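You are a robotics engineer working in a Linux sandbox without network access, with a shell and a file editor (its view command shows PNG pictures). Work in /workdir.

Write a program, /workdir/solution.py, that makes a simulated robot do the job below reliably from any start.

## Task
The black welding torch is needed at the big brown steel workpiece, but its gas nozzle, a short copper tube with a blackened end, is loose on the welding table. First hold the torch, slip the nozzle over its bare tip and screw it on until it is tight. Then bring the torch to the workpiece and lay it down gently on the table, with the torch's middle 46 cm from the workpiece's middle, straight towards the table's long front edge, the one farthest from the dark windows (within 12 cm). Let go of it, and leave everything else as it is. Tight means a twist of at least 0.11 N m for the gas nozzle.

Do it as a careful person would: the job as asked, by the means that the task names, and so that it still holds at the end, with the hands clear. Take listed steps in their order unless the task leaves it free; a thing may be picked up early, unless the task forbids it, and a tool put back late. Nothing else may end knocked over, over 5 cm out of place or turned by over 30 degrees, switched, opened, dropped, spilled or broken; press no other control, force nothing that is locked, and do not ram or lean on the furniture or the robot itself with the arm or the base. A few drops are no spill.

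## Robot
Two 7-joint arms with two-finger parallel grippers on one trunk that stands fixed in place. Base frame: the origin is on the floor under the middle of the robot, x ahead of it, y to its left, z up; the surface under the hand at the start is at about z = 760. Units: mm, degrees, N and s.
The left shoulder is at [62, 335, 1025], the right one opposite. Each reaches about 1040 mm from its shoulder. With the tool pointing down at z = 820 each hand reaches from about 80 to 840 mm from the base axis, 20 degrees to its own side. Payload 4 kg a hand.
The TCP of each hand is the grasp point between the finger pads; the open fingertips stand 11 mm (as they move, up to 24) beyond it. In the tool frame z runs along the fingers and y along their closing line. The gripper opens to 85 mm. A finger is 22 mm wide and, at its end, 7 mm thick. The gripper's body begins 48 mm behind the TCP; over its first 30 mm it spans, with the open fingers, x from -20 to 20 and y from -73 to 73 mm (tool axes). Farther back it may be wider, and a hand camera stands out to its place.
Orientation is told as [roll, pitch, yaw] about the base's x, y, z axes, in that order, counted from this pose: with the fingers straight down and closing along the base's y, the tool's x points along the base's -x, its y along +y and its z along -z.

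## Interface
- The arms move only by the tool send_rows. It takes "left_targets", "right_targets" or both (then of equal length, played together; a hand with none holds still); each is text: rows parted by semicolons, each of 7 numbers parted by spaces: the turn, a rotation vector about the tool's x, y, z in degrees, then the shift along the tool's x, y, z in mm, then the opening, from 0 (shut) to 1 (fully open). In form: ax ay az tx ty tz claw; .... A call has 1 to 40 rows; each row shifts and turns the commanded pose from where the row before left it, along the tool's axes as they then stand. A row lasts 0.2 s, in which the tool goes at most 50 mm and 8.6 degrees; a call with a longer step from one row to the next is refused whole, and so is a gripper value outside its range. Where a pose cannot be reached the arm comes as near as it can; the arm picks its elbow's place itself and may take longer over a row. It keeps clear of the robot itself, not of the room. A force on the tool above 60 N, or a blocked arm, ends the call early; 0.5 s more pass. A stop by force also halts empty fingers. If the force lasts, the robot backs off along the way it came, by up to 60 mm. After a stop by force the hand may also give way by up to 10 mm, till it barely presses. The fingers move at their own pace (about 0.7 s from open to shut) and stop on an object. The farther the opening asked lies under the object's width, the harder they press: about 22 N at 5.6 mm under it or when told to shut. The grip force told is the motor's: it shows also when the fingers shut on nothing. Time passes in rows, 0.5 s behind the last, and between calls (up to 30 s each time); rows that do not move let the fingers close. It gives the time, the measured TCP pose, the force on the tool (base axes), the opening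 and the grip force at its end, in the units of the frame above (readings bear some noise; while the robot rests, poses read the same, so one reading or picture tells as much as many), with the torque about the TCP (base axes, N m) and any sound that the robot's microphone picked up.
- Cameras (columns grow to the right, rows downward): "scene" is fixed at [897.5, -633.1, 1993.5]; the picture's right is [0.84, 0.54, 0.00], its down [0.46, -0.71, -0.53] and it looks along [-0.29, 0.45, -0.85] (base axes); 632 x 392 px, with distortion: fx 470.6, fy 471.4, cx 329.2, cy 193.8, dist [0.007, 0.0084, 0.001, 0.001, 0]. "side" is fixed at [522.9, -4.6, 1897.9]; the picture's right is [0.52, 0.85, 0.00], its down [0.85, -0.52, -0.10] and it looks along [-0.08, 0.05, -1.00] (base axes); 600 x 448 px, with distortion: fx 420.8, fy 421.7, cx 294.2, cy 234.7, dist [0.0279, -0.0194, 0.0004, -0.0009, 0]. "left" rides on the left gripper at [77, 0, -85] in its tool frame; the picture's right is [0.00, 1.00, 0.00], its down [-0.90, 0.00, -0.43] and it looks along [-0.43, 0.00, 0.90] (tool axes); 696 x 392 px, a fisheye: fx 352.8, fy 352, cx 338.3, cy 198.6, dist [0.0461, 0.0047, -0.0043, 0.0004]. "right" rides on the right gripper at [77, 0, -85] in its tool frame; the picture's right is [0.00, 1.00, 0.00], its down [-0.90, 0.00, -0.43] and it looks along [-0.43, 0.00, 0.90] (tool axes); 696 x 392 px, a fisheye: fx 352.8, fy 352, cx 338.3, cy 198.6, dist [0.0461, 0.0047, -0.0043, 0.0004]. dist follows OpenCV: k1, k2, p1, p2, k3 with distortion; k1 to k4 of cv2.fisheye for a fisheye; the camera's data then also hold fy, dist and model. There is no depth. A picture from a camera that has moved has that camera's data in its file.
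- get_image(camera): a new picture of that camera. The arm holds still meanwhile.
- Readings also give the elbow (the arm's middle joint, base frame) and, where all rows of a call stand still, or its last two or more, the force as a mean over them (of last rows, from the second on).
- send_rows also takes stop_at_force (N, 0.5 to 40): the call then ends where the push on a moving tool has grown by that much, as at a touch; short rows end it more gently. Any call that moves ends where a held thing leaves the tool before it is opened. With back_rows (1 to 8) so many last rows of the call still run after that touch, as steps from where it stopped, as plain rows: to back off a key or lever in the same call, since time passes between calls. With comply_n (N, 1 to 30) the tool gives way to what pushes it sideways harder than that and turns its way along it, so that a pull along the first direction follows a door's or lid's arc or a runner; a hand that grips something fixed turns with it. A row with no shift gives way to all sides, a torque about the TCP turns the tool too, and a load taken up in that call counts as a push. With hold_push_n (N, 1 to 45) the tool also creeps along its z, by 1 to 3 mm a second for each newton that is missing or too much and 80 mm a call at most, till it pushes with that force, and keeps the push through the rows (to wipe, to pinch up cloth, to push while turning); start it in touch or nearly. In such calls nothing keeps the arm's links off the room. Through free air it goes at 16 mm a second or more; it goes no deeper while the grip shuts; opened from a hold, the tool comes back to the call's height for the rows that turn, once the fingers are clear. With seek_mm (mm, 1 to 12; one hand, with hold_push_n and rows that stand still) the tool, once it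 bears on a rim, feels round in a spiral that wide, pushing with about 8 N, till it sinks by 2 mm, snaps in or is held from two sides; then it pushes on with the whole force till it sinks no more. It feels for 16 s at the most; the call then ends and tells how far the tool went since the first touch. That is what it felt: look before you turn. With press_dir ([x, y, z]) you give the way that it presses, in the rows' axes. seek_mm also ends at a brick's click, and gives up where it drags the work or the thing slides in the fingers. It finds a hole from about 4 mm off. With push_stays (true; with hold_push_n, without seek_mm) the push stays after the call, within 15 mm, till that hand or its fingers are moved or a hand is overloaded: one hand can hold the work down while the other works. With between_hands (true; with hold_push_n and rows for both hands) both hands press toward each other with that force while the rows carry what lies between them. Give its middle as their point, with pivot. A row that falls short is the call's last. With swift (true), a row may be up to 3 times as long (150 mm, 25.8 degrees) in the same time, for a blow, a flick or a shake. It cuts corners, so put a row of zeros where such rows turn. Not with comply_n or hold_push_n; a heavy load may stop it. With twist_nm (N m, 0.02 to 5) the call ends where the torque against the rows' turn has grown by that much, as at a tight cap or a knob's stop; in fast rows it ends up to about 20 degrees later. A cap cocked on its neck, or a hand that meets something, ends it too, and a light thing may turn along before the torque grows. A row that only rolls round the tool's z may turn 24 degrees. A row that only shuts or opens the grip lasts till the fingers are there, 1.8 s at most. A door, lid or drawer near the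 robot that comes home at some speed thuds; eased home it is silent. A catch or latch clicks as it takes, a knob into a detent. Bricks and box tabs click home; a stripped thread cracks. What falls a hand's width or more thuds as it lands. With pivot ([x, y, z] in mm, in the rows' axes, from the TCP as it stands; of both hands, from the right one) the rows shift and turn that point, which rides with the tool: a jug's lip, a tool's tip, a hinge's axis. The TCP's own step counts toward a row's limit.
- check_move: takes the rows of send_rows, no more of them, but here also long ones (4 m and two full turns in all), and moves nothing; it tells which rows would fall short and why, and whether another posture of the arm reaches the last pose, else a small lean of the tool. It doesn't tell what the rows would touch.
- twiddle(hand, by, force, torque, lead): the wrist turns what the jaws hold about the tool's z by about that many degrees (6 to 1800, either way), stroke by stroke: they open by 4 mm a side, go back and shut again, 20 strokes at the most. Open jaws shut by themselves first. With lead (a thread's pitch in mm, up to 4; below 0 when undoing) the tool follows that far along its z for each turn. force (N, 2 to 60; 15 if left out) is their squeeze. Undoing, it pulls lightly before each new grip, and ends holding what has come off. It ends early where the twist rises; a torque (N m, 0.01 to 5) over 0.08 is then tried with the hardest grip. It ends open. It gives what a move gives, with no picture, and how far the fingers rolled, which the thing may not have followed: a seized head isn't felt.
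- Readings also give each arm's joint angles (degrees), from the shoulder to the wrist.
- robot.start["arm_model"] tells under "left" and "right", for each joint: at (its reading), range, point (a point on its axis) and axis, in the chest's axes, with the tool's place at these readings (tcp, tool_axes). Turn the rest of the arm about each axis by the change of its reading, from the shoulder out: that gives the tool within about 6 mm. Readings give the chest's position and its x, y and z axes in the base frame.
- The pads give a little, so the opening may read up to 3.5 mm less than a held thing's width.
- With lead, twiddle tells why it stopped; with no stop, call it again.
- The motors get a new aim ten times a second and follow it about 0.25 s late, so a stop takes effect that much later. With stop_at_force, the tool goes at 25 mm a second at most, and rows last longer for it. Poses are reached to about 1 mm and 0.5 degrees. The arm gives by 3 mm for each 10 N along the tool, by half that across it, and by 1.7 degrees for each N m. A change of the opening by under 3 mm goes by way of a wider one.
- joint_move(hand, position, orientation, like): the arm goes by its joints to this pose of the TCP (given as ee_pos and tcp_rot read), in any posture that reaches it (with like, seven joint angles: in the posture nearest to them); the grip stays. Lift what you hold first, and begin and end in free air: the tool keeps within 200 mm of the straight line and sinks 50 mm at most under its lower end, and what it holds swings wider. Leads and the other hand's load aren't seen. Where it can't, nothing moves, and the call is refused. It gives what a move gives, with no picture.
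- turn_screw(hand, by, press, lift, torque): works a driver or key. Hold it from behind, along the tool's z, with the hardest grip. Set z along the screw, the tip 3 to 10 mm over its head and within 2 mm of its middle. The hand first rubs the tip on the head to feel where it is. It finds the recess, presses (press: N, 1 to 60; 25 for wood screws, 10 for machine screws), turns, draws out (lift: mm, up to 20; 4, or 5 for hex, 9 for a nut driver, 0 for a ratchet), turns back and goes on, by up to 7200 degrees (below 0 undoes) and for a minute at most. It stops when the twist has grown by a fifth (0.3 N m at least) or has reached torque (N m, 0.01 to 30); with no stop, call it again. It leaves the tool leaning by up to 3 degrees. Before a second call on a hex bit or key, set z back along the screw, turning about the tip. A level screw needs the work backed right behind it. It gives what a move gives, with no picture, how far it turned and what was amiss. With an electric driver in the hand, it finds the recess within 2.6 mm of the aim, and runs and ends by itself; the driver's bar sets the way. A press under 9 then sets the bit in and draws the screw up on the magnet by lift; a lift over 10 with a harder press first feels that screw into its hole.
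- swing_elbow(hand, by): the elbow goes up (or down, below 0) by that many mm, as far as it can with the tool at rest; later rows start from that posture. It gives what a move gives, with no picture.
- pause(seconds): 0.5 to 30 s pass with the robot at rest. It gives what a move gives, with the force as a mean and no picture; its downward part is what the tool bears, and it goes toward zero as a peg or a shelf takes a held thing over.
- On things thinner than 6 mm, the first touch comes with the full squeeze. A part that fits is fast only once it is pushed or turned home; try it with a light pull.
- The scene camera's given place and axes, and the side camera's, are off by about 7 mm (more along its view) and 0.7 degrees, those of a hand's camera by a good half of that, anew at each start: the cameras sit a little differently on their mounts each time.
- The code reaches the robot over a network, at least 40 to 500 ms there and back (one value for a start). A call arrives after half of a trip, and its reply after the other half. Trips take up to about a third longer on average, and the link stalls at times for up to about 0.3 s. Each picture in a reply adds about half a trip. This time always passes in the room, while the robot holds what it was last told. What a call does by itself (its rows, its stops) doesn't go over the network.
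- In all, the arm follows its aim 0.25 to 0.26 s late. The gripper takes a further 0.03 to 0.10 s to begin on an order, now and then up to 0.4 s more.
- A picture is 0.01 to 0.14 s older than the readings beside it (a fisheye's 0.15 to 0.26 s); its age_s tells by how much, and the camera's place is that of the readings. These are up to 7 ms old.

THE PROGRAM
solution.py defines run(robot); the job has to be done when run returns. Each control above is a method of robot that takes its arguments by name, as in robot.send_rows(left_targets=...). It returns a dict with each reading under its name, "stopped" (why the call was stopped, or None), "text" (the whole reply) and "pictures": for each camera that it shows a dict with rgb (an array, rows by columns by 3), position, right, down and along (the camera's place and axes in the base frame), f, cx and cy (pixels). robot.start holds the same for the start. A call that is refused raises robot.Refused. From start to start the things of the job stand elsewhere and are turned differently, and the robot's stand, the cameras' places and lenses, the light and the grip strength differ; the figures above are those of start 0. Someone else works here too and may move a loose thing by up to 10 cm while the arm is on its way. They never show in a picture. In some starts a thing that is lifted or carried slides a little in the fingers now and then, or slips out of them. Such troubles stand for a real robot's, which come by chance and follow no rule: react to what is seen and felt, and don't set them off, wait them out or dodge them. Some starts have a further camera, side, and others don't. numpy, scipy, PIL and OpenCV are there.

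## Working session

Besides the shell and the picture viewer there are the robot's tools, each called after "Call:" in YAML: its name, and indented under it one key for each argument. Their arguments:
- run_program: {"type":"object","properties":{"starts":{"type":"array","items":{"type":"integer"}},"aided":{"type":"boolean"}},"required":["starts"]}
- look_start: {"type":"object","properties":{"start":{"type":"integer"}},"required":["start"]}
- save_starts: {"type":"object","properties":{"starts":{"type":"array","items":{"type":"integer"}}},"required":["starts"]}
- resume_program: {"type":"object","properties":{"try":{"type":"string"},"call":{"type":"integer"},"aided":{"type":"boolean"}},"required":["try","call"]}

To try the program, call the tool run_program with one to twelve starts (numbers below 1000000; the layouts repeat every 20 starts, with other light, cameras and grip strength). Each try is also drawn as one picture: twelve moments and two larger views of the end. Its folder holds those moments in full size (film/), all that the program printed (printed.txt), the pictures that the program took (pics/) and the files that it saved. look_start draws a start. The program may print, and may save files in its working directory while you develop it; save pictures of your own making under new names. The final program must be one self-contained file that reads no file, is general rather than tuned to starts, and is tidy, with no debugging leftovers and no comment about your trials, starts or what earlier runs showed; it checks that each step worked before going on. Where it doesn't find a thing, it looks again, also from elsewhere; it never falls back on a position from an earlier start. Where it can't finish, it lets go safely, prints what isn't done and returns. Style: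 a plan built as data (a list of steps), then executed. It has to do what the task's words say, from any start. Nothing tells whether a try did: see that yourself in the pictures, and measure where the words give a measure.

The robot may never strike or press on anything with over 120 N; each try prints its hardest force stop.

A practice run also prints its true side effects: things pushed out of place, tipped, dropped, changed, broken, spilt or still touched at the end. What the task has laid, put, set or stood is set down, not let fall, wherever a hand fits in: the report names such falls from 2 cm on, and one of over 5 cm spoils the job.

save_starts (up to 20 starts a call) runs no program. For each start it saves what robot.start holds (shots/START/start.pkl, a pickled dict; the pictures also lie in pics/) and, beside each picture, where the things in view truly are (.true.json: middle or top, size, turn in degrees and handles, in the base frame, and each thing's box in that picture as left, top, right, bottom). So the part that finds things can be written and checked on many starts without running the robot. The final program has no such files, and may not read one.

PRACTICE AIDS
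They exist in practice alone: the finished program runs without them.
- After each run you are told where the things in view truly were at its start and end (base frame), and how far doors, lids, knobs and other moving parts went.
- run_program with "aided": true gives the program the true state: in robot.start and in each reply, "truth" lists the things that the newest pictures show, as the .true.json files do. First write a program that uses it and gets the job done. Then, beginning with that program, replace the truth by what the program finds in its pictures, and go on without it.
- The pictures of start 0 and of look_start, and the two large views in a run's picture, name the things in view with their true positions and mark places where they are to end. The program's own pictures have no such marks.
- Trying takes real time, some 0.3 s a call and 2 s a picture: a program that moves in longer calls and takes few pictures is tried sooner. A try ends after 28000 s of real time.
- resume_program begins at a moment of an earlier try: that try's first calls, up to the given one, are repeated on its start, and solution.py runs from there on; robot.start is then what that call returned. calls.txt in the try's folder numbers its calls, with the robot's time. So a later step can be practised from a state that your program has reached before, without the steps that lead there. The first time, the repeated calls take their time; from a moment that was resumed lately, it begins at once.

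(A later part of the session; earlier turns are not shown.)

```bash
cd /workdir && cat src/p3_find.py
```

```text
# ---------------------------------------------------------------------------------------------
# Finding things

Part = namedtuple("Part", "origin axis")
Torch = namedtuple("Torch", "origin axes")


def near_pixels(view, mask, part, shape, margin):
    """The camera's place, and the rays and mask values of the pixels on or near a round part."""
    eye, axes = view.pose()
    sight = part.origin + part.axis * (shape[0][0] + shape[-1][1]) / 2 - eye
    spread = ((shape[-1][1] - shape[0][0]) / 2 + 20 + margin) / np.linalg.norm(sight)
    chosen = view.camera.pixel_rays @ (unit(sight) @ axes) > np.sqrt(max(1 - spread ** 2, 0))
    chosen &= ~np.isnan(mask)
    rays, values = view.camera.pixel_rays[chosen] @ axes.T, mask[chosen]
    chosen = outline_gap(eye, rays, *part, shape) < margin
    return eye, rays[chosen], values[chosen]


def match(view, mask, part, shape):
    """How much fuller a mask is inside a part's outline than just around it, from -1 to 1."""
    eye, rays, values = near_pixels(view, mask, part, shape, 6)
    inside = outline_gap(eye, rays, *part, shape) < 0
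    if min(inside.sum(), (~inside).sum()) < 20:
        return -1.0
    return values[inside].mean() - values[~inside].mean()


def fit_part(views, masks, part, shape, shifts, swings, margins=(6, 2.5)):
    """Shift and swing a round part in the given directions until its outlines fit the masks."""
    ways = np.reshape(list(shifts) + list(swings), (-1, 3))

    def moved(start, values):
        steps = values[:-1, None] * ways
        return Part(start.origin + steps[:len(shifts)].sum(axis=0),
                    unit(start.axis + steps[len(shifts):].sum(axis=0) / 50))

    def misfit(values, start, samples, blur):
        trial = moved(start, values)
        errors = [seen - 0.5 + 0.5 * np.tanh((outline_gap(eye, rays, *trial, shape) - values[-1]) / (2 * blur))
                  for eye, rays, seen in samples]
        return np.concatenate(errors + [values * 0.05])

    for margin in margins:
        samples = [near_pixels(view, mask, part, shape, margin) for view, mask in zip(views, masks)]
        pixel = np.linalg.norm(part.origin - samples[0][0]) / views[0].camera.focal[0]
        result = least_squares(misfit, np.zeros(len(ways) + 1), loss="soft_l1", f_scale=0.3, max_nfev=25,
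                               args=(part, samples, max(0.6 * pixel, margin / 8)))
        part = moved(part, result.x)
    return part


def blobs(view, mask, height):
    """The points that each patch of a mask covers on a level plane within the arms' reach."""
    count, labels = cv2.connectedComponents(np.uint8(mask & ~view.hidden()))
    plane = view.on_plane(None, height)
    for label in np.flatnonzero(np.bincount(labels.ravel())[1:count] >= 25) + 1:
        points = plane[labels == label]
        if 100 < points[:, 0].mean() < 1000 and abs(points[:, 1].mean()) < 800:
            yield points


def extent(points):
    """The middle, long direction, length and width of a patch of points."""
    way, side = np.linalg.svd(points - points.mean(axis=0), full_matrices=False)[2][:2]
    low, high = np.percentile(points @ np.column_stack([way, side]), [0.5, 99.5], axis=0)
    middle = at_height(way * (low + high)[0] / 2 + side * (low + high)[1] / 2, points[0, 2])
    return (middle, unit(level(way)), *(high - low))


def find_torch(view):
    """The torch lying on the table, known by its red trigger, black handle and thin neck, or None."""
    height = view.camera.table_height + HANDLE_RADIUS
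    red, shade = view.redness() > 0.3, np.where(view.hidden(), np.nan, view.shade())
    things = np.where(cv2.dilate(np.uint8(red), np.ones((5, 5))), np.nan, view.things())
    found, best = None, 0.35
    for points in blobs(view, red, height):
        trigger, way, length, width = extent(points)
        if not (38 < length < 62 and width < 20):
            continue
        sheen = int(26 * view.camera.focal[0] / np.linalg.norm(trigger - view.pose()[0])) | 1
        brush = cv2.getStructuringElement(cv2.MORPH_ELLIPSE, (sheen, sheen))
        mask = cv2.morphologyEx(np.nan_to_num(things), cv2.MORPH_CLOSE, brush) + 0 * things
        side = np.cross(Z, way)
        guesses = []
        for beside in (trigger + 23 * side, trigger - 23 * side):
            # The table shows beside the thin neck, where the thick tail covers it at the other end.
            ends = beside + np.array([way, -way])[:, None] * np.arange(95, 140, 3)[:, None]
            light = sum(np.nan_to_num(view.sample(shade, ends + flank * side), nan=0.48) for flank in (-11, 11))
            ahead = way if light.sum(axis=1).argmax() == 0 else -way
            guesses.append(Part(beside - TRIGGER_AT * ahead, ahead))
        guess = max(guesses, key=lambda part: match(view, mask, part, HANDLE))
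        handle = fit_part([view], [mask], guess, HANDLE, [side], [side], margins=(12, 4))
        score = match(view, mask, handle, HANDLE)
        if score > best:
            origin = handle.origin + handle.axis * ((trigger - handle.origin) @ handle.axis - TRIGGER_AT)
            found, best = Torch(origin, torch_axes(handle.axis, trigger - origin, -TORCH_LEAN)), score
    return found


def stands(nozzle):
    return nozzle.axis[2] > 0.5


def ring_images(view, blur):
    """How strongly each pixel is on an edge between two colours, and on a thin bright line."""
    red, green, blue = np.moveaxis(cv2.GaussianBlur(np.log(view.rgb + 8), (0, 0), blur), -1, 0)
    tones = np.dstack([(red + green + blue) / 3, 2 * (red - green), red - blue])
    edge = np.linalg.norm(np.dstack([cv2.Sobel(tones, -1, 1, 0), cv2.Sobel(tones, -1, 0, 1)]), axis=-1) * blur / 8
    line = np.maximum(-cv2.Sobel(tones[..., 0], -1, 0, 2), 0) * blur ** 2 / 4
    return {"edge": edge / (edge + 0.12), "line": line / (line + 0.06)}


def lattice(counts):
    """All whole-numbered points of a box that reaches so far to each side of zero."""
    return np.reshape(np.meshgrid(*(np.arange(-count, count + 1) for count in counts)), (len(counts), -1)).T


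def nozzle_likeness(view, images, origins, axes):
    """How well nozzles at some poses agree with the copper, the dark end and the outline in a view."""
    side = np.cross(axes, view.pose()[0] - origins)
    side /= np.linalg.norm(side, axis=1, keepdims=True) + 1e-9
    frames = np.stack([np.cross(side, axes), side, axes], axis=1)        # toward the eye, across, along

    def mean(name, marks):
        points = np.array([radius * heading(angle) + distance * Z for distance, radius, angle in marks])
        return np.nan_to_num(view.sample(images[name], origins[:, None] + points @ frames)).mean(axis=1)

    copper = [(at, 11.4, angle) for at in range(3, 39, 5) for angle in (-55, -25, 25, 55)]
    beside = [(at, 15.5, angle) for at in range(3, 39, 7) for angle in (-90, 90)]
    soot = [(at, 9.8, angle) for at in (55, 59, 63) for angle in (-60, -35, 35, 60)]
    flanks = [(at, np.interp(at, (41, 66), (11.4, 9.3)), angle) for at in range(3, 66, 6) for angle in (-90, 90)]
    ends = [(0, 10.5, angle) for angle in range(-60, 61, 24)] + [(66, 9.3, angle) for angle in range(120, 241, 24)]
    return (0.35 * (mean("copper", copper) - mean("copper", beside)) + 0.15 * (mean("dark", soot) - mean("copper", soot))
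            + 0.3 * mean("edge", flanks) + 0.2 * mean("edge", ends))


def find_nozzle(view):
    """The nozzle standing or lying loose on the table, known by its copper and its shape, or None."""
    table, eye = view.camera.table_height, view.pose()[0]
    copper = np.clip((view.warmth() - 0.08) / 0.15, 0, 1) * (view.redness() < 0.3) * ~view.hidden()
    colours = {"copper": copper, "dark": np.clip((0.8 - view.shade()) / 0.3, 0, 1)}
    rough, fine = ({**colours, **ring_images(view, blur)} for blur in (1.8, 1.0))
    found, best = None, 0.66
    for points in blobs(view, cv2.blur(copper, (3, 3)) > 0.7, table + NOZZLE_RADIUS):
        patch, _, length, width = extent(points)
        if length > 130 or width < 10:
            continue
        for upright in (True, False):
            pose = np.append((patch + upright * (eye - patch) * 8 / (eye - patch)[2])[:2], 0)      # x, y, bearing
            for images, step, counts in ((rough, 2.5, (4, 4, 18)), (rough, 1.0, (3, 3, 3)), (fine, 0.3, (4, 4, 4))):
                trials = pose + lattice(counts * np.array([1, 1, not upright])) * step * [1, 1, 4]
                way = np.radians(trials[:, 2])
                axes = np.column_stack([np.cos(way), np.sin(way), 0 * way]) * (not upright) + Z * upright
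                origins = trials * [1, 1, 0] + table * Z + (NOZZLE_RADIUS * Z - 20 * axes) * (not upright)
                scores = nozzle_likeness(view, images, origins, axes) + 0.02 * upright
                index = scores.argmax()
                pose = trials[index]
            if scores[index] > best:
                found, best = Part(origins[index], axes[index]), scores[index]
    return found


def find_held_nozzle(views):
    """The mouth and the axes of the nozzle held end on, in the tool's axes, or None."""
    view, best = views[-1], np.zeros(4)                 # shifts in x, y and z, and the tilt about y
    for blur, step, counts in ((1.6, 0.8, (10, 1, 10, 7)), (1.0, 0.4, (3, 3, 3, 3)), (1.0, 0.15, (3, 3, 3, 3))):
        images = [ring_images(each, blur) for each in views]
        trials = best + lattice(counts) * step * [1, 1, 1, 1.8]
        axes = Rotation.from_rotvec(np.radians(trials[:, 3:]) * Y).as_matrix()
        mouths = trials[:, :3] + NOZZLE_GRIP * axes[:, :, 2]
        score = np.zeros(len(trials))
        for distance, radius, kind, arc in NOZZLE_RINGS:
            ring = np.array([radius * heading(angle) - distance * Z for angle in np.linspace(-arc, arc, 36)])
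            points = view.tcp + (mouths[:, None] + ring @ axes.transpose(0, 2, 1)) @ view.axes.T
            image = np.mean([each[kind] for each in images], axis=0)
            score += np.nan_to_num(view.sample(image, points)).mean(axis=1) / len(NOZZLE_RINGS)
        index = score.argmax()
        best = trials[index]
    return (mouths[index] * [1, 0, 1], axes[index]) if score[index] > 0.45 else None


def find_tip(views, guess, shape):
    """The brass and copper on the torch's neck, from its collar on, in views from several sides, or None."""
    masks = [np.where(view.hidden(), np.nan, np.clip((view.warmth() - 0.08) / 0.2, 0, 1)) for view in views]
    side = unit(np.cross(guess.axis, Z))
    up = np.cross(side, guess.axis)
    span = np.arange(-45, 46, 3)
    offsets = np.reshape(np.meshgrid(span, span, span[10:-10:2]), (3, -1)).T @ np.array([side, up, guess.axis])
    line = guess.origin + offsets[:, None] + guess.axis * np.arange(4, shape[-1][1], 5)[:, None]
    score = np.zeros(len(offsets))
    for view, mask in zip(views, masks):
        flank = (shape[0][2] + 5.5) * unit(np.cross(guess.axis, view.pose()[0] - guess.origin))
        smooth = cv2.blur(np.nan_to_num(mask), (7, 7))
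        on, left, right = (np.nan_to_num(view.sample(smooth, line + shift)) for shift in (0, flank, -flank))
        score += (on - np.maximum(left, right)).mean(axis=1)
    start = Part(guess.origin + offsets[score.argmax()], guess.axis)
    tip = fit_part(views, masks, start, shape, [X, Y, Z], [side, up], margins=(8, 4, 2.5))
    scores = [match(view, mask, tip, shape) for view, mask in zip(views, masks)]
    return tip if sum(score > 0.35 for score in scores) >= 2 else None


def find_workpiece(view):
    """The middle of the big workpiece, where the rows of holes end at a rusty plate, or None."""
    back = heading(view.camera.grid[2])
    side = np.cross(Z, back)
    light, warmth = (np.where(view.hidden(), np.nan, cv2.blur(image, (3, 3)))
                     for image in (view.rgb.mean(axis=-1), view.warmth()))
    steps = np.arange(-25, 26) * HOLE_PITCH
    holes = at_height(view.camera.grid, view.camera.table_height) + steps[:, None, None] * back + steps[:, None] * side
    beside = np.minimum(*(view.sample(light, holes + way * HOLE_PITCH / 2) for way in (side, -side)))
    shade, rusty = view.sample(light, holes) / (beside + 1), view.sample(warmth, holes) > 0.07
    last = (shade[:-6] < 0.7) & (shade[1:-5] > 0.7) & (shade[2:-4] > 0.7) & (rusty[5:-1] | rusty[6:])
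    if last.sum() < 4:
        return None
    foot = np.median(holes[:-6][last], axis=0) + (HOLE_PITCH / 2 + WEB_SETBACK) * back
    across = np.arange(-400, 401, 5)
    web = view.sample(warmth, foot + np.arange(30, 67, 6)[:, None, None] * Z + across[:, None] * side)
    fit = np.convolve(np.nan_to_num(np.clip(web.mean(axis=0) / 0.06 - 1, -1, 1)), np.ones(int(WEB_WIDTH / 5)), "same")
    if fit.max() < 0.5 * WEB_WIDTH / 5:
        return None
    return foot + (across[fit > fit.max() - 2].mean() - WEB_OFFSET) * side
```

```bash
cd /workdir && cat src/p4_arm.py src/p9_dev.py
```

```text
# ---------------------------------------------------------------------------------------------
# Arms

SHOULDER = np.array([60.0, 335.0, 1025.0])        # the left one; the right one is its mirror image
WAITING = np.array([430.0, 400.0, 1060.0])
HAND_LENGTH, ARM_LENGTH = 310.0, 730.0            # from the TCP to the wrist, and on to the shoulder
SPARE, LOADED_SPARE = 12.0, 60.0                  # of that length; stretched farther, a loaded arm sags
CLEAR_HEIGHT = 150.0                              # over the table
FINGERS_DOWN = {"left": [0, 30, -25, 78, 14, 82], "right": [-25, 30, -50, 82, 24, 85]}   # joints 1 to 6
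FINGERS_LEVEL = [-15, 45, -8, 110, -78, 84, 110]  # the left arm, elbow high, fingers toward the right

Load = namedtuple("Load", "name width origin axes")    # a held thing, in the tool's axes


class Arm:
    """One arm with its gripper and camera. The readings are shared with the other arm."""

    def __init__(self, robot, name, readings):
        self.robot, self.name, self.readings = robot, name, readings
        self.side = 1 if name == "left" else -1
        self.shoulder = SHOULDER * [1, self.side, 1]
        self.aim = (self.tcp, self.axes)
        self.opening = 1.0
        self.load = self.other = None
        self.camera = Camera(readings["pictures"][name], self.tcp, self.axes)
        self.first_view = self.view_of(readings)

    def reading(self, name):
        return np.array(self.readings[f"{self.name}_{name}"], float)

    @property
    def tcp(self):
        return self.reading("ee_pos")

    @property
    def axes(self):
        return to_axes(self.reading("tcp_rot"))

    @property
    def width(self):
        return float(self.reading("grip_width"))

    def holds(self, name):
        return self.load is not None and self.load.name == name

    def has_dropped(self):
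        return self.load is not None and self.width < self.load.width - 6

    def wrist_roll(self, place, axes):
        """About where the last joint stands at a pose with the fingers down."""
        yaw = bearing(axes[:, 2] - axes[:, 0]) - bearing(place - self.shoulder)
        return ((168 - yaw if self.name == "left" else 155 + yaw) + 180) % 360 - 180

    def within_reach(self, place, axes, spare=None):
        """A place, drawn in toward the shoulder as far as the arm's length and its load require."""
        if spare is None:
            spare = LOADED_SPARE if self.holds("torch") else SPARE
        wrist = place - HAND_LENGTH * axes[:, 2] - self.shoulder
        excess = np.linalg.norm(level(wrist)) - np.sqrt((ARM_LENGTH - spare) ** 2 - wrist[2] ** 2)
        return place - max(excess, 0) * unit(level(wrist))

    def reaches(self, place, axes):
        return np.allclose(self.within_reach(place, axes, 0), place) and abs(self.wrist_roll(place, axes)) < 155

    def call(self, control, **arguments):
        try:
            reply = getattr(self.robot, control)(**arguments)
        except self.robot.Refused as refusal:
            raise Trouble(f"{control} was refused: {refusal}") from refusal
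        self.readings.update(reply)
        if reply.get("stopped") or control in ("joint_move", "twiddle"):
            self.aim = (self.tcp, self.axes)
        for arm in (self, self.other):
            if arm.has_dropped():
                self.aim = (self.tcp, self.axes)
                raise Trouble(f"the {arm.load.name} slipped out of the {arm.name} hand")
        return reply

    def send(self, rows, **options):
        """Play rows of turns and shifts; False if they were stopped early."""
        for first in range(0, len(rows), 40):
            text = ";".join(" ".join(f"{value:.3f}" for value in (*row, self.opening)) for row in rows[first:first + 40])
            if self.call("send_rows", **{f"{self.name}_targets": text}, **options)["stopped"]:
                return False
        return True

    def move(self, place, axes=None, step=40, swing=8, rest=0, **options):
        """Go straight to a pose. With a stop among the options, tell whether it was reached untouched."""
        start, start_axes = self.aim
        axes = start_axes if axes is None else axes
        rotation = turn_between(start_axes, axes)
        count = int(np.ceil(max(np.linalg.norm(place - start) / step, np.linalg.norm(rotation) / swing, 1e-3)))
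        rows = []
        for done in np.arange(count) / count:
            current = start_axes @ Rotation.from_rotvec(np.radians(rotation) * done).as_matrix()
            rows.append(np.r_[rotation, current.T @ (place - start)] / count)
        if not self.send(rows + [np.zeros(6)] * rest, **options):
            if options:
                return False
            raise Trouble(f"the {self.name} arm was stopped: {self.readings['stopped']}")
        # Rows count from the pose last commanded, which the readings show only with some scatter.
        error, tilt = self.tcp - place, turn_between(axes, self.axes)
        if np.linalg.norm(error) > 30 or np.linalg.norm(tilt) > 6:
            self.aim = (self.tcp, self.axes)
            raise Trouble(f"the {self.name} arm fell short")
        share = 0.3 if np.linalg.norm(error) < 2 else 0.7
        self.aim = (place + share * error, axes @ Rotation.from_rotvec(np.radians(tilt) * share).as_matrix())
        return True

    def rise(self, height=CLEAR_HEIGHT):
        """Go up to at least a height over the table."""
        place = at_height(self.aim[0], self.camera.table_height + height)
        if self.tcp[2] < place[2] - 5:
            self.move(self.within_reach(place, self.aim[1]), step=25)

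    def travel(self, place, axes):
        """Go by the joints through free air, into a posture with the elbow high."""
        like = FINGERS_DOWN[self.name] + [float(np.clip(self.wrist_roll(place, axes), -170, 170))]
        self.rise()
        reply = self.call("joint_move", hand=self.name, position=self.within_reach(place, axes).tolist(),
                          orientation=to_angles(axes).tolist(), like=FINGERS_LEVEL if axes[2, 2] > -0.6 else like)
        if reply["stopped"]:
            raise Trouble(f"the {self.name} arm was stopped: {reply['stopped']}")

    def park(self):
        """Get an empty hand out of the other one's way."""
        place = WAITING * [1, self.side, 1]
        if self.load is None and np.linalg.norm(self.tcp - place) > 30:
            self.travel(place, facing(90))

    def open(self, opening=1.0):
        self.load, self.opening = None, opening
        self.send([np.zeros(6)])

    def withdraw(self):
        """Let go, and draw the fingers back until they are clear."""
        self.open()
        if self.axes[2, 2] > -0.6:
            self.move(self.aim[0] - 100 * self.aim[1][:, 2], step=25)
        self.rise()

    def grip(self, name, width, origin, axes):
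        """Shut the fingers on a thing of a known width and pose."""
        self.opening = 0.0
        self.send([np.zeros(6)])
        if abs(self.width - width) > 3:
            raise Trouble(f"the {self.name} hand did not close on the {name}")
        self.load = Load(name, self.width, self.axes.T @ (origin - self.tcp) * [1, 0, 1], self.axes.T @ axes)

    def load_pose(self):
        return self.tcp + self.axes @ self.load.origin, self.axes @ self.load.axes

    def pose_for(self, origin, axes):
        """The tool's pose that puts the held thing at a pose."""
        tool = axes @ self.load.axes.T
        return origin - tool @ self.load.origin, tool

    def force(self):
        self.call("pause", seconds=0.6)
        return self.reading("mean force")

    def view_of(self, reply):
        return View(self.camera, reply["pictures"][self.name]["rgb"], self.tcp, self.axes, self.width)

    def look(self):
        self.call("pause", seconds=0.5)
        view = self.view_of(self.call("get_image", camera=self.name))
        self.camera.learn(view)
        return view




# ===== development harness =====
import pickle, sys, traceback, os
np.set_printoptions(precision=2, suppress=True, linewidth=170)
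class Spy:
    def __init__(s, robot):
        s.robot = robot; s.start = robot.start; s.Refused = robot.Refused; s.shots = []; s.n = 0; s.log = open('log.txt', 'w'); s.job = None; s.last0 = s.start
    def __getattr__(s, name):
        def call(**kw):
            d0 = getattr(s.robot, name)(**kw); s.n += 1; s.last = {**getattr(s, 'last0', s.start), 'truth': None, **d0}; s.last0 = d = s.last
            h = kw.get('hand') or kw.get('camera') or ('left' if 'left_targets' in kw else 'right' if 'right_targets' in kw else 'left')
            extra = [l for l in d['text'].split('\n') if not l.startswith(('left_', 'right_', 'chest', 'clock', 'left joints', 'right joints', 'truth'))]
            if name == 'get_image': extra = []
            g = lambda k: d.get(h + '_' + k)
            s.log.write(f"{s.n} {d['clock']} {name} {h} p{g('ee_pos')} r{g('tcp_rot')} F{d0.get(h + '_mean force') or g('ft_force')} T{g('ft_torque')} w{d.get('left_grip_width')},{d.get('right_grip_width')} J{g('joint angles')} E{g('elbow')} {extra}\n"); s.log.flush()
            extra = [e for e in extra if not e.startswith('stops so far')]
            if extra: print('   #', s.n, d['clock'], name, h, str(extra).replace('the force on the tool changed by as much as was asked', 'touch').split('; the commanded')[0][:200], g('ee_pos'), g('ft_force'))
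            if name == 'get_image':
                s.shots.append(dict(n=s.n, cam=h, pic=d['pictures'][h], state={k: v for k, v in d.items() if k != 'pictures'}))
                T = {t['name']: t for t in d.get('truth') or []}; out = []
                for arm in ('left', 'right'):
                    p = np.array(d[arm + '_ee_pos']); A = to_axes(d[arm + '_tcp_rot'])
                    if 'gas nozzle' in T and np.linalg.norm(T['gas nozzle']['centre'] - p) < 40: out.append(f"noz in {arm} {A.T @ (T['gas nozzle']['centre'] - p)}")
                    if 'welding torch' in T and 'torch trigger' in T and np.linalg.norm(T['welding torch']['handles'][0] - p) < 50:
                        G = np.array(T['welding torch']['handles'][0]); ey = -unit(T['torch trigger']['axis']); ex = unit(np.array(T['welding torch']['centre']) - G - 37.5 * ey)
                        out.append(f"torch in {arm} {A.T @ (G - p)} ex {A.T @ ex} ey {A.T @ ey}")
                if T: print('   # pic', s.n, d['clock'], h, 'G', T.get('welding torch', {}).get('handles'), 'mid', T.get('welding torch', {}).get('centre'), 'noz', T.get('gas nozzle', {}).get('centre'), T.get('gas nozzle', {}).get('tilt'), *out)
            return d0
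        return call
def snapshot(job, spy, tag):
    import copy
    st = {k: v for k, v in job.__dict__.items() if k not in ('left', 'right')}
    plain = lambda v: (type(v).__name__, tuple(v)) if isinstance(v, tuple) and hasattr(v, '_fields') else ('', v)
    st['seen'] = {k: plain(v) for k, v in st['seen'].items()}
    st = {k: plain(v) for k, v in st.items()}
    arms = {}
    for a in (job.left, job.right):
        c = a.camera
        arms[a.name] = dict(aim=a.aim, opening=a.opening, load=plain(a.load), cam={k: v for k, v in c.__dict__.items() if k not in ('sightings', 'guide')}, sight=[(v.tcp, v.axes, v.width, h) for v, h in c.sightings])
    pickle.dump((st, arms, {k: v for k, v in job.left.readings.items() if k != 'pictures'}), open(f'state_{spy.n}.pkl', 'wb'))
def restore(spy, path):
    st, arms, rd = pickle.load(open(path, 'rb'))
    un = lambda t: globals()[t[0]](*t[1]) if t[0] else t[1]
    job = Job.__new__(Job); job.__dict__.update({k: un(v) for k, v in st.items()})
    for name, a in arms.items():
        arm = Arm.__new__(Arm); c = Camera.__new__(Camera); c.__dict__.update(a['cam'])
        c.sightings = [(View(c, np.zeros((1, 1, 3)), p, A, w), h) for p, A, w, h in a['sight']]
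        arm.__dict__.update(side=1 if name=='left' else -1, shoulder=SHOULDER*[1,1 if name=='left' else -1,1], robot=spy, name=name, readings=rd, aim=a['aim'], opening=a['opening'], load=un(a['load']), camera=c); setattr(job, name, arm)
    job.left.other, job.right.other = job.right, job.left
    job.left.camera.guide = None; job.right.camera.guide = job.left.camera
    job.seen = {k: un(v) for k, v in job.seen.items()}
    return job
RESUME = None
def traced(name, show):
    f = globals()[name]
    def g(*a, **k):
        r = f(*a, **k); print('   #', name, None if r is None else str(show(r)).replace('array', '').replace('np.float64', '')); return r
    globals()[name] = g
traced('find_workpiece', lambda r: r - [460, 0, 0]); traced('find_tip', lambda r: (r.origin, r.axis)); traced('find_held_nozzle', lambda r: (r[0], r[1][:, 2]))
traced('find_nozzle', lambda r: (r.origin + 33 * r.axis, r.axis)); traced('find_torch', lambda r: (r.origin, round(bearing(r.axes[:, 0]), 1), 'bend', np.sign(r.axes[2, 2])))
FINDERS.update(nozzle=find_nozzle, torch=find_torch)
_feel = Fitting.feel
def feel(s, a, b, f):
    r = _feel(s, a, b, f); print('   # feel', round(a, 1), round(b, 1), s.offset, '->', r and round(r, 1), s.arm.reading('mean force') - s.free_force); return r
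Fitting.feel = feel
def run(robot):
    spy = Spy(robot)
    if RESUME: job = restore(spy, '/workdir/runs/%s/state_%d.pkl' % RESUME); spy.n = RESUME[1]
    else: job = Job(spy)
    for i, step in enumerate(PLAN):
        def wrap(j, f=step.action):
            snapshot(j, spy, f.__name__); print('   # call', spy.n, 'clock', j.left.readings['clock']); return f(j)
        PLAN[i] = step._replace(action=wrap)
    try:
        print('   # result', globals().get('experiment', work)(job), 'goal', job.goal, 'clock', job.left.readings['clock'], 'calls', spy.n)
    except Exception:
        traceback.print_exc(file=sys.stdout)
    finally:
        for a in (job.left, job.right): print('   # calib', a.name, a.camera.mount_error, a.camera.grid)
        pickle.dump(dict(start=robot.start, shots=spy.shots), open('shots.pkl', 'wb'))
```

```bash
cd /workdir && head -c 29000 src/p5_job.py
```

```text
# ---------------------------------------------------------------------------------------------
# Finding, taking and setting down

# Places that the arms reach well, with heights counted from the table.
WORK_SPOT = np.array([470.0, -77.0, 200.0])     # the torch's collar while the nozzle is fitted
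PASS_SPOT = np.array([590.0, 10.0, 0.0])        # the torch's handle, on its way from hand to hand
STAND_SPOT = np.array([570.0, 60.0, 0.0])       # the nozzle, when it has to be set down
SEARCH_SPOTS = [(500, -40), (500, -330), (750, -250), (500, 40), (500, 330), (750, 250)]
LOOKOUTS = [((620, 330, 390), 0), ((660, 240, 390), 10), ((580, 430, 370), -12), ((560, 120, 370), -10),
            ((520, 330, 400), 25), ((520, 60, 370), -40)]                   # place and bearing
PASS_BEARING, FINAL_BEARING = 115.0, 105.0      # of the handle; the stiff hose lies at ease there
CARRY_HEIGHT = 62.0
STAND_UP_LEAN = 25.0

HOSE_SLACK, HOSE_PULL = 35.0, 15.0
GOAL_DISTANCE = 460.0
GOAL_TOLERANCE, LAST_GOAL_TOLERANCE = 85.0, 110.0    # the second holds once two tries came no nearer
TIGHT_TWIST, THREAD_LEAD, LEAST_TURN = 0.17, 1.25, 330.0
MOST_STEPS, MOST_TROUBLES = 80, 15

FINDERS = {"nozzle": find_nozzle, "torch": find_torch}


class Job:
    """What is known and what has been done so far."""

    def __init__(self, robot):
        readings = dict(robot.start)
        self.left, self.right = Arm(robot, "left", readings), Arm(robot, "right", readings)
        self.left.other, self.right.other = self.right, self.left
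        self.goal = None
        self.seen = dict.fromkeys(FINDERS)      # each thing's pose on the table, if known
        self.near = dict.fromkeys(FINDERS)      # where to begin looking for it otherwise
        self.tip = None                         # the held torch's collar and the way its tip points
        self.turned = 0.0                       # how far the nozzle has been screwed on
        self.tight = False
        self.deliveries = 0

    @property
    def table(self):
        return self.left.camera.table_height

    def nearer_arm(self, point):
        return self.left if point[1] > 0 else self.right

    def notice(self, name, view):
        self.seen[name] = FINDERS[name](view)
        if self.seen[name] is not None:
            self.near[name] = self.seen[name].origin
        return self.seen[name]


def survey(job):
    """Calibrate the cameras on the table, find the workpiece and work out where the torch is to go."""
    left, right = job.left, job.right
    left.camera.learn(left.first_view)
    found = []
    for place, way in LOOKOUTS:
        left.travel(np.array(place) + job.table * Z, facing(way, 38))
        view = left.look()
        middle = None if left.camera.grid is None else find_workpiece(view)
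        agreeing = [each for each in found if middle is not None and np.linalg.norm(each - middle) < 60]
        if agreeing:
            break
        found += [] if middle is None else [middle]
    else:
        raise Trouble("the workpiece was not seen alike from two places")
    right.camera.guide = left.camera
    right.camera.learn(right.first_view)
    right.park()
    views = [left.first_view, right.look(), right.first_view]
    for name in FINDERS:
        any(job.notice(name, view) for view in views)
    # The robot stands at the table's front edge, and the rows of holes run square to that edge.
    job.goal = (middle + agreeing[0]) / 2 - GOAL_DISTANCE * heading(left.camera.grid[2])


def search(job, name):
    """Look for a thing from several sides, where it last was and then all over the table."""
    spots = [] if job.near[name] is None else [job.near[name]]
    for spot in spots + SEARCH_SPOTS:
        spot = at_height(spot, job.table + 200)
        arm = job.nearer_arm(spot)
        if arm.load:
            continue
        arm.other.park()
        for way in bearing(spot - arm.shoulder) + arm.side * np.array([50, 130, -50]):
            arm.travel(spot - 90 * heading(way), facing(way))
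            if job.notice(name, arm.look()):
                return
    raise Trouble(f"the {name} was not found")


def come_down_on(job, arm, name, grip_on, width):
    """Bring the open fingers around a thing in stages, looking at it anew each time."""
    arm.other.park()
    place, axes = grip_on(job.seen[name])
    arm.travel(place + 140 * Z + 40 * level(axes[:, 0]), axes)
    for stage in range(4):
        if job.notice(name, arm.look()) is None:
            raise Trouble(f"the {name} is not where it was seen")
        earlier, (place, axes) = place, grip_on(job.seen[name])
        if not arm.reaches(place, axes):
            raise Trouble(f"the {name} is out of the {arm.name} hand's reach")
        if stage and np.linalg.norm(place - earlier) < 6:
            break
        arm.move(arm.within_reach(place + 55 * Z, axes, 0), axes)
    else:
        raise Trouble(f"the {name} does not keep still")
    arm.opening = (width + 32) / 85
    if not arm.move(place, axes, stop_at_force=6):
        raise Trouble(f"the {arm.name} hand touched something on its way down to the {name}")
    return job.seen[name]


def nozzle_grip(arm, nozzle, lean=0.0):
    """The tool's pose to take a standing nozzle end on, or a lying one across its middle."""
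    if stands(nozzle):
        return nozzle.origin + NOZZLE_GRIP * Z, facing(90 * arm.side)
    axes = facing(bearing(-nozzle.axis), lean)
    place = nozzle.origin + 30 * nozzle.axis + (15.0 if lean else 13.5) * axes[:, 2] / axes[2, 2]
    if not lean and abs(arm.wrist_roll(place, axes)) > 90:
        axes = facing(bearing(nozzle.axis))
    return place, axes


def pick_up_nozzle(job, arm, grip_on):
    nozzle = come_down_on(job, arm, "nozzle", grip_on, 2 * NOZZLE_RADIUS)
    axes = tool_axes(-nozzle.axis, np.cross(nozzle.axis, arm.axes[:, 1]))      # z points to the mouth
    arm.grip("nozzle", 2 * NOZZLE_RADIUS, nozzle.origin, axes)
    arm.rise()


def set_nozzle_down(job, arm):
    """Stand the held nozzle between the holes, or lay it there if the fingers are square to it."""
    camera = arm.camera
    spot = at_height(STAND_SPOT, job.table)
    spot += turn(Z, camera.grid[2]) @ level(HOLE_PITCH / 2 - camera.off_grid(spot))
    if arm.load.axes[2, 2] > 0.2:
        origin, axes = spot, tool_axes(-Z, heading(-95 * arm.side))
    else:
        origin, axes = spot + NOZZLE_RADIUS * Z, tool_axes(heading(25), arm.load_pose()[1][:, 0])
    place, tool = arm.pose_for(origin, axes)
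    arm.other.park()
    arm.travel(place + 120 * Z, tool)
    arm.move(place + 12 * Z, tool, step=20)
    arm.move(place - 1.5 * Z, tool, step=2, stop_at_force=3)
    arm.withdraw()
    job.seen["nozzle"], job.near["nozzle"] = Part(origin, -axes[:, 2]), origin


def torch_grip(torch):
    return torch.origin + TORCH_GRIP * torch.axes[:, 0] + 4.5 * Z, facing(bearing(torch.axes[:, 0]))


def pick_up_torch(job, arm):
    torch = come_down_on(job, arm, "torch", torch_grip, 2 * HANDLE_RADIUS)
    arm.grip("torch", 2 * HANDLE_RADIUS, *torch)


def carrying_pose(arm, point, place, way, lean=-TORCH_LEAN):
    """The tool's pose that has a point of the held torch at a place, and its handle level along a bearing."""
    axes = torch_axes(heading(way), heading(way + 90 * np.sign(arm.load_pose()[1][2, 2])), lean)
    return arm.pose_for(place - axes @ point, axes)


def carry_torch(arm, place, axes, **options):
    arm.move(arm.within_reach(place, axes), axes, step=25, swing=5, **options)


def lower_torch(job, arm, place):
    """Lower the hand toward a place until the table bears the torch, let go, and see how it lies."""
    resting = arm.within_reach(at_height(place, job.table + HANDLE_RADIUS + 4.5), arm.aim[1], SPARE)
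    arm.move(resting, step=4, stop_at_force=12)
    job.near["torch"] = arm.load_pose()[0]
    arm.withdraw()
    job.notice("torch", arm.look())


def lay_torch_down(job, arm, spot, way):
    """Carry the held torch until its handle is over a spot, and lay it on the table there."""
    arm.other.park()
    arm.rise(CARRY_HEIGHT)
    place, axes = carrying_pose(arm, np.zeros(3), at_height(spot, job.table + CARRY_HEIGHT), way)
    carry_torch(arm, place, axes)
    lower_torch(job, arm, place)


# ---------------------------------------------------------------------------------------------
# The steps of the job

def stand_nozzle_up(job):
    """Stand a fallen nozzle up, after moving it nearer or turning it if the left hand cannot reach it."""
    nozzle = job.seen["nozzle"]
    if job.left.reaches(*nozzle_grip(job.left, nozzle, STAND_UP_LEAN)):
        arm, lean = job.left, STAND_UP_LEAN
    else:
        arm, lean = job.nearer_arm(nozzle.origin), 0.0
    pick_up_nozzle(job, arm, lambda nozzle: nozzle_grip(arm, nozzle, lean))
    set_nozzle_down(job, arm)


def stand_by(job):
    """Bring the left hand beside the work spot, with its fingers pointing at it."""
    job.left.travel(WORK_SPOT + [0, 270, job.table + 20], tool_axes(-Y, X + Z))


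def take_nozzle(job):
    def end_on(nozzle):
        if not stands(nozzle):
            raise Trouble("the nozzle has fallen over")
        return nozzle_grip(job.left, nozzle)

    pick_up_nozzle(job, job.left, end_on)
    stand_by(job)


def hold_torch(job):
    """Take the torch in the right hand and hold it up with its tip pointing to the left."""
    job.tip = None
    pick_up_torch(job, job.right)
    job.right.rise(WORK_SPOT[2])
    bent_left = job.right.load_pose()[1][2, 2] > 0
    spot = WORK_SPOT + [100 * bent_left, 0, job.table]
    carry_torch(job.right, *carrying_pose(job.right, COLLAR, spot, 45 if bent_left else 135, 8.5))


def in_line(tip, distance, roll):
    """A pose on the tip's axis, at a distance from the collar and facing it."""
    return tip.origin + distance * tip.axis, tool_axes(-tip.axis, Z) @ turn(Z, roll)


def sight_tip(job, shape):
    """Measure the held torch's tip with the left camera while that rolls around it; return the views."""
    origin, axes = job.right.load_pose()
    tip, views = Part(origin + axes @ COLLAR, axes @ TIP_WAY), []
    for distance, roll in ((180, -45), (180, -135), (150, -225), (150, -290)):
        job.left.move(*in_line(tip, distance, roll))
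        views.append(job.left.look())
        if len(views) >= 2:
            tip = find_tip(views, tip, shape)
            if tip is None:
                raise Trouble("the torch's tip was not seen")
    job.tip = tip
    return views


class Fitting:
    """Moves the held nozzle along the torch's tip. A gap is the distance from the collar to its mouth."""

    def __init__(self, arm, tip, roll):
        self.arm, self.tip, self.roll = arm, tip, roll
        self.offset = np.zeros(3)
        self.go(WIRE_END + 10, rest=1)
        self.free_force = arm.force()

    def go(self, gap, **options):
        origin, axes = in_line(self.tip, gap, self.roll)
        return self.arm.move(*self.arm.pose_for(origin + self.offset, axes), **options)

    def gap(self):
        return (self.arm.load_pose()[0] - self.tip.origin) @ self.tip.axis

    def feel(self, start, end, force):
        """Push or pull in small steps. Return the gap at which a force resists that, or None."""
        way = np.sign(end - start)
        for gap in np.arange(start, end, 1.3 * way):
            self.go(gap, rest=3)
            if (self.free_force - self.arm.reading("mean force")) @ self.tip.axis * way > force:
                return gap
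        return None

    def pass_shoulder(self):
        """Get the mouth over the step from the thin copper tip to the brass behind it."""
        if not self.go(BRASS_END + 5, step=2.5, stop_at_force=2.5):
            raise Trouble("the nozzle did not go over the tip")
        side = unit(np.cross(self.tip.axis, Z))
        around = [(0, 0)] + [(1.2, angle) for angle in range(0, 360, 60)] + [(2.3, angle) for angle in range(0, 360, 40)]
        for radius, angle in around:
            self.offset = radius * turn(self.tip.axis, angle) @ side
            self.go(BRASS_END + 4)
            if self.feel(BRASS_END + 1, BRASS_END - 6, 0.9) is None:
                return
            self.go(BRASS_END + 4)
        raise Trouble("the nozzle catches on the tip's shoulder")

    def start_thread(self):
        """Seat the nozzle, give it its first turn, and try with a light pull that the thread has taken."""
        self.go(THREAD_START + 5, step=2.5, stop_at_force=2.5)
        gap = self.feel(self.gap(), THREAD_START - 9, 1.5)
        if gap is None or gap > THREAD_START + 5:
            raise Trouble("the nozzle does not seat on the thread")
        for _ in range(4):
            self.roll += 50
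            gap -= THREAD_LEAD * 50 / 360
            self.go(gap)
        held_at = self.feel(gap + 1.3, gap + 8, 1.5)
        if held_at is None:
            raise Trouble("the thread has not taken")
        self.go((gap + held_at) / 2, rest=1)
        return 4 * 50.0


def draw_off(job):
    """Draw the held nozzle back off the tip. If it holds fast, it is on the thread and stays there."""
    left = job.left
    if not left.move(left.aim[0] + 100 * job.tip.axis, step=4, stop_at_force=6):
        left.open()
        job.turned = LEAST_TURN


def slip_on(job):
    """Slip the nozzle over the tip and start it on the thread."""
    left = job.left
    held = find_held_nozzle(sight_tip(job, BARE_TIP)[1:])
    if held is None:
        raise Trouble("the nozzle sits badly in the fingers")
    left.load = left.load._replace(origin=held[0], axes=held[1])
    fitting = Fitting(left, job.tip, roll=-290)
    try:
        fitting.pass_shoulder()
        job.turned = fitting.start_thread()
    except Trouble:
        draw_off(job)
        raise
    left.open(0.45)


def screw_tight(job):
    """Twiddle the nozzle until the twist rises. Take it off again if it jams early or spins on."""
    left = job.left
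    if job.tip is None:
        stand_by(job)
        sight_tip(job, FITTED_NOZZLE)
        for roll in (-190, -90):
            left.move(*in_line(job.tip, 150, roll))
    if not left.move(*in_line(job.tip, THREAD_START + NOZZLE_GRIP, -90), step=4, rest=2, stop_at_force=4):
        raise Trouble("the left hand touched something on its way to the nozzle")
    for _ in range(2):
        reply = left.call("twiddle", hand="left", by=900, force=15, torque=TIGHT_TWIST, lead=THREAD_LEAD)
        job.turned += reply["fingers rolled"]
        if reply["stopped"]:
            break
    if reply["stopped"] and "twist" not in reply["stopped"]:
        raise Trouble(f"the screwing was stopped: {reply['stopped']}")
    if reply["stopped"] and job.turned >= LEAST_TURN:
        job.tight = True
        left.withdraw()
        return
    if reply["stopped"]:
        left.call("twiddle", hand="left", by=-job.turned - 180, force=25, lead=-THREAD_LEAD)
    left.grip("nozzle", 2 * NOZZLE_RADIUS, left.tcp + NOZZLE_GRIP * left.axes[:, 2], left.axes)
    job.turned = 0.0
    draw_off(job)
    raise Trouble("the nozzle does not screw on as it should")


def pass_over(job):
    """Lay the torch down where the left hand reaches it."""
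    if not job.right.holds("torch"):
        pick_up_torch(job, job.right)
    lay_torch_down(job, job.right, PASS_SPOT, PASS_BEARING)


def deliver(job):
    """Take the torch a little past its place, if the hose allows, and back, so that the hose lies slack."""
    left = job.left
    pick_up_torch(job, left)
    left.rise(CARRY_HEIGHT)
    place, axes = carrying_pose(left, TORCH_MIDDLE, job.goal + CARRY_HEIGHT * Z, FINAL_BEARING)
    carry_torch(left, place + HOSE_SLACK * Y, axes, stop_at_force=HOSE_PULL)
    place[1] = min(place[1], left.tcp[1] - HOSE_SLACK)
    carry_torch(left, place, axes)
    job.deliveries += 1
    lower_torch(job, left, place)


def nozzle_in_use(job):
    return job.turned > 0 or job.left.holds("nozzle")


def nozzle_stands_ready(job):
    nozzle = job.seen["nozzle"]
    return nozzle is not None and stands(nozzle) and job.left.reaches(*nozzle_grip(job.left, nozzle))


def lying_torch(job):
    return None if job.right.holds("torch") else job.seen["torch"]


def torch_is_delivered(job):
    torch = lying_torch(job)
    if torch is None or job.goal is None:
        return False
    error = np.linalg.norm(level(torch.origin + torch.axes @ TORCH_MIDDLE - job.goal))
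    return error < (GOAL_TOLERANCE if job.deliveries < 2 else LAST_GOAL_TOLERANCE)


def torch_is_passed(job):
    torch = lying_torch(job)
    return torch is not None and (job.left.reaches(*torch_grip(torch)) or torch_is_delivered(job))


# ---------------------------------------------------------------------------------------------
# The plan

# The first step that is not done is always the next one, so that lost ground is made up again.
# After a trouble, the hands set down all that they hold except what the step says to keep.
Step = namedtuple("Step", "name action is_done keep", defaults=[None])

PLAN = [
    Step("find the workpiece", survey, lambda job: job.goal is not None),
    Step("find the nozzle", lambda job: search(job, "nozzle"),
         lambda job: nozzle_in_use(job) or job.seen["nozzle"] is not None),
    Step("stand the nozzle up", stand_nozzle_up, lambda job: nozzle_in_use(job) or nozzle_stands_ready(job)),
    Step("take the nozzle", take_nozzle, nozzle_in_use),
    Step("find the torch", lambda job: search(job, "torch"), lambda job: job.seen["torch"] is not None, "nozzle"),
    Step("hold the torch", hold_torch, lambda job: job.tight or job.right.holds("torch"), "nozzle"),
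    Step("slip the nozzle over the tip", slip_on, lambda job: job.turned > 0),
    Step("screw the nozzle tight", screw_tight, lambda job: job.tight),
    Step("pass the torch to the left hand", pass_over, torch_is_passed),
    Step("lay the torch down at the workpiece", deliver, torch_is_delivered),
]


def free_hands(job, keep, on_the_spot):
    """Note what has been dropped, draw the empty hands clear, and set down what the others hold."""
    for arm in (job.left, job.right):
        if arm.has_dropped():
            job.seen[arm.load.name], job.near[arm.load.name] = None, arm.tcp
            arm.load = None
    for arm in (job.left, job.right):
        if arm.load is None:
            arm.withdraw()
    for arm in (job.right, job.left):
        if arm.holds("torch") and on_the_spot:
            lower_torch(job, arm, arm.tcp)
        elif arm.holds("torch"):
            lay_torch_down(job, arm, job.seen["torch"].origin, bearing(job.seen["torch"].axes[:, 0]))
        elif arm.holds("nozzle") and keep != "nozzle":
            set_nozzle_down(job, arm)


def recover(job, keep=None):
    """Free the hands, with a few tries; False if that fails."""
    for on_the_spot in (False, False, True, True, True):
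        try:
            free_hands(job, keep, on_the_spot)
            return True
        except Trouble as trouble:
            print(f"Trouble while freeing the hands: {trouble}")
    return False


def work(job):
    troubles = 0
    for _ in range(MOST_STEPS):
        step = next((step for step in PLAN if not step.is_done(job)), None)
        if step is None:
            return True
        print(f"Step: {step.name}")
        try:
            step.action(job)
        except Trouble as trouble:
            print(f"Trouble: {trouble}")
            troubles += 1
            if troubles >= MOST_TROUBLES or not recover(job, step.keep):
                break
    return False


def run(robot):
    job = Job(robot)
    if work(job):
        print("Done: the nozzle is tight and the torch lies at the workpiece.")
        return
    recover(job)
    print("Not done: " + "; ".join(step.name for step in PLAN if not step.is_done(job)))
```

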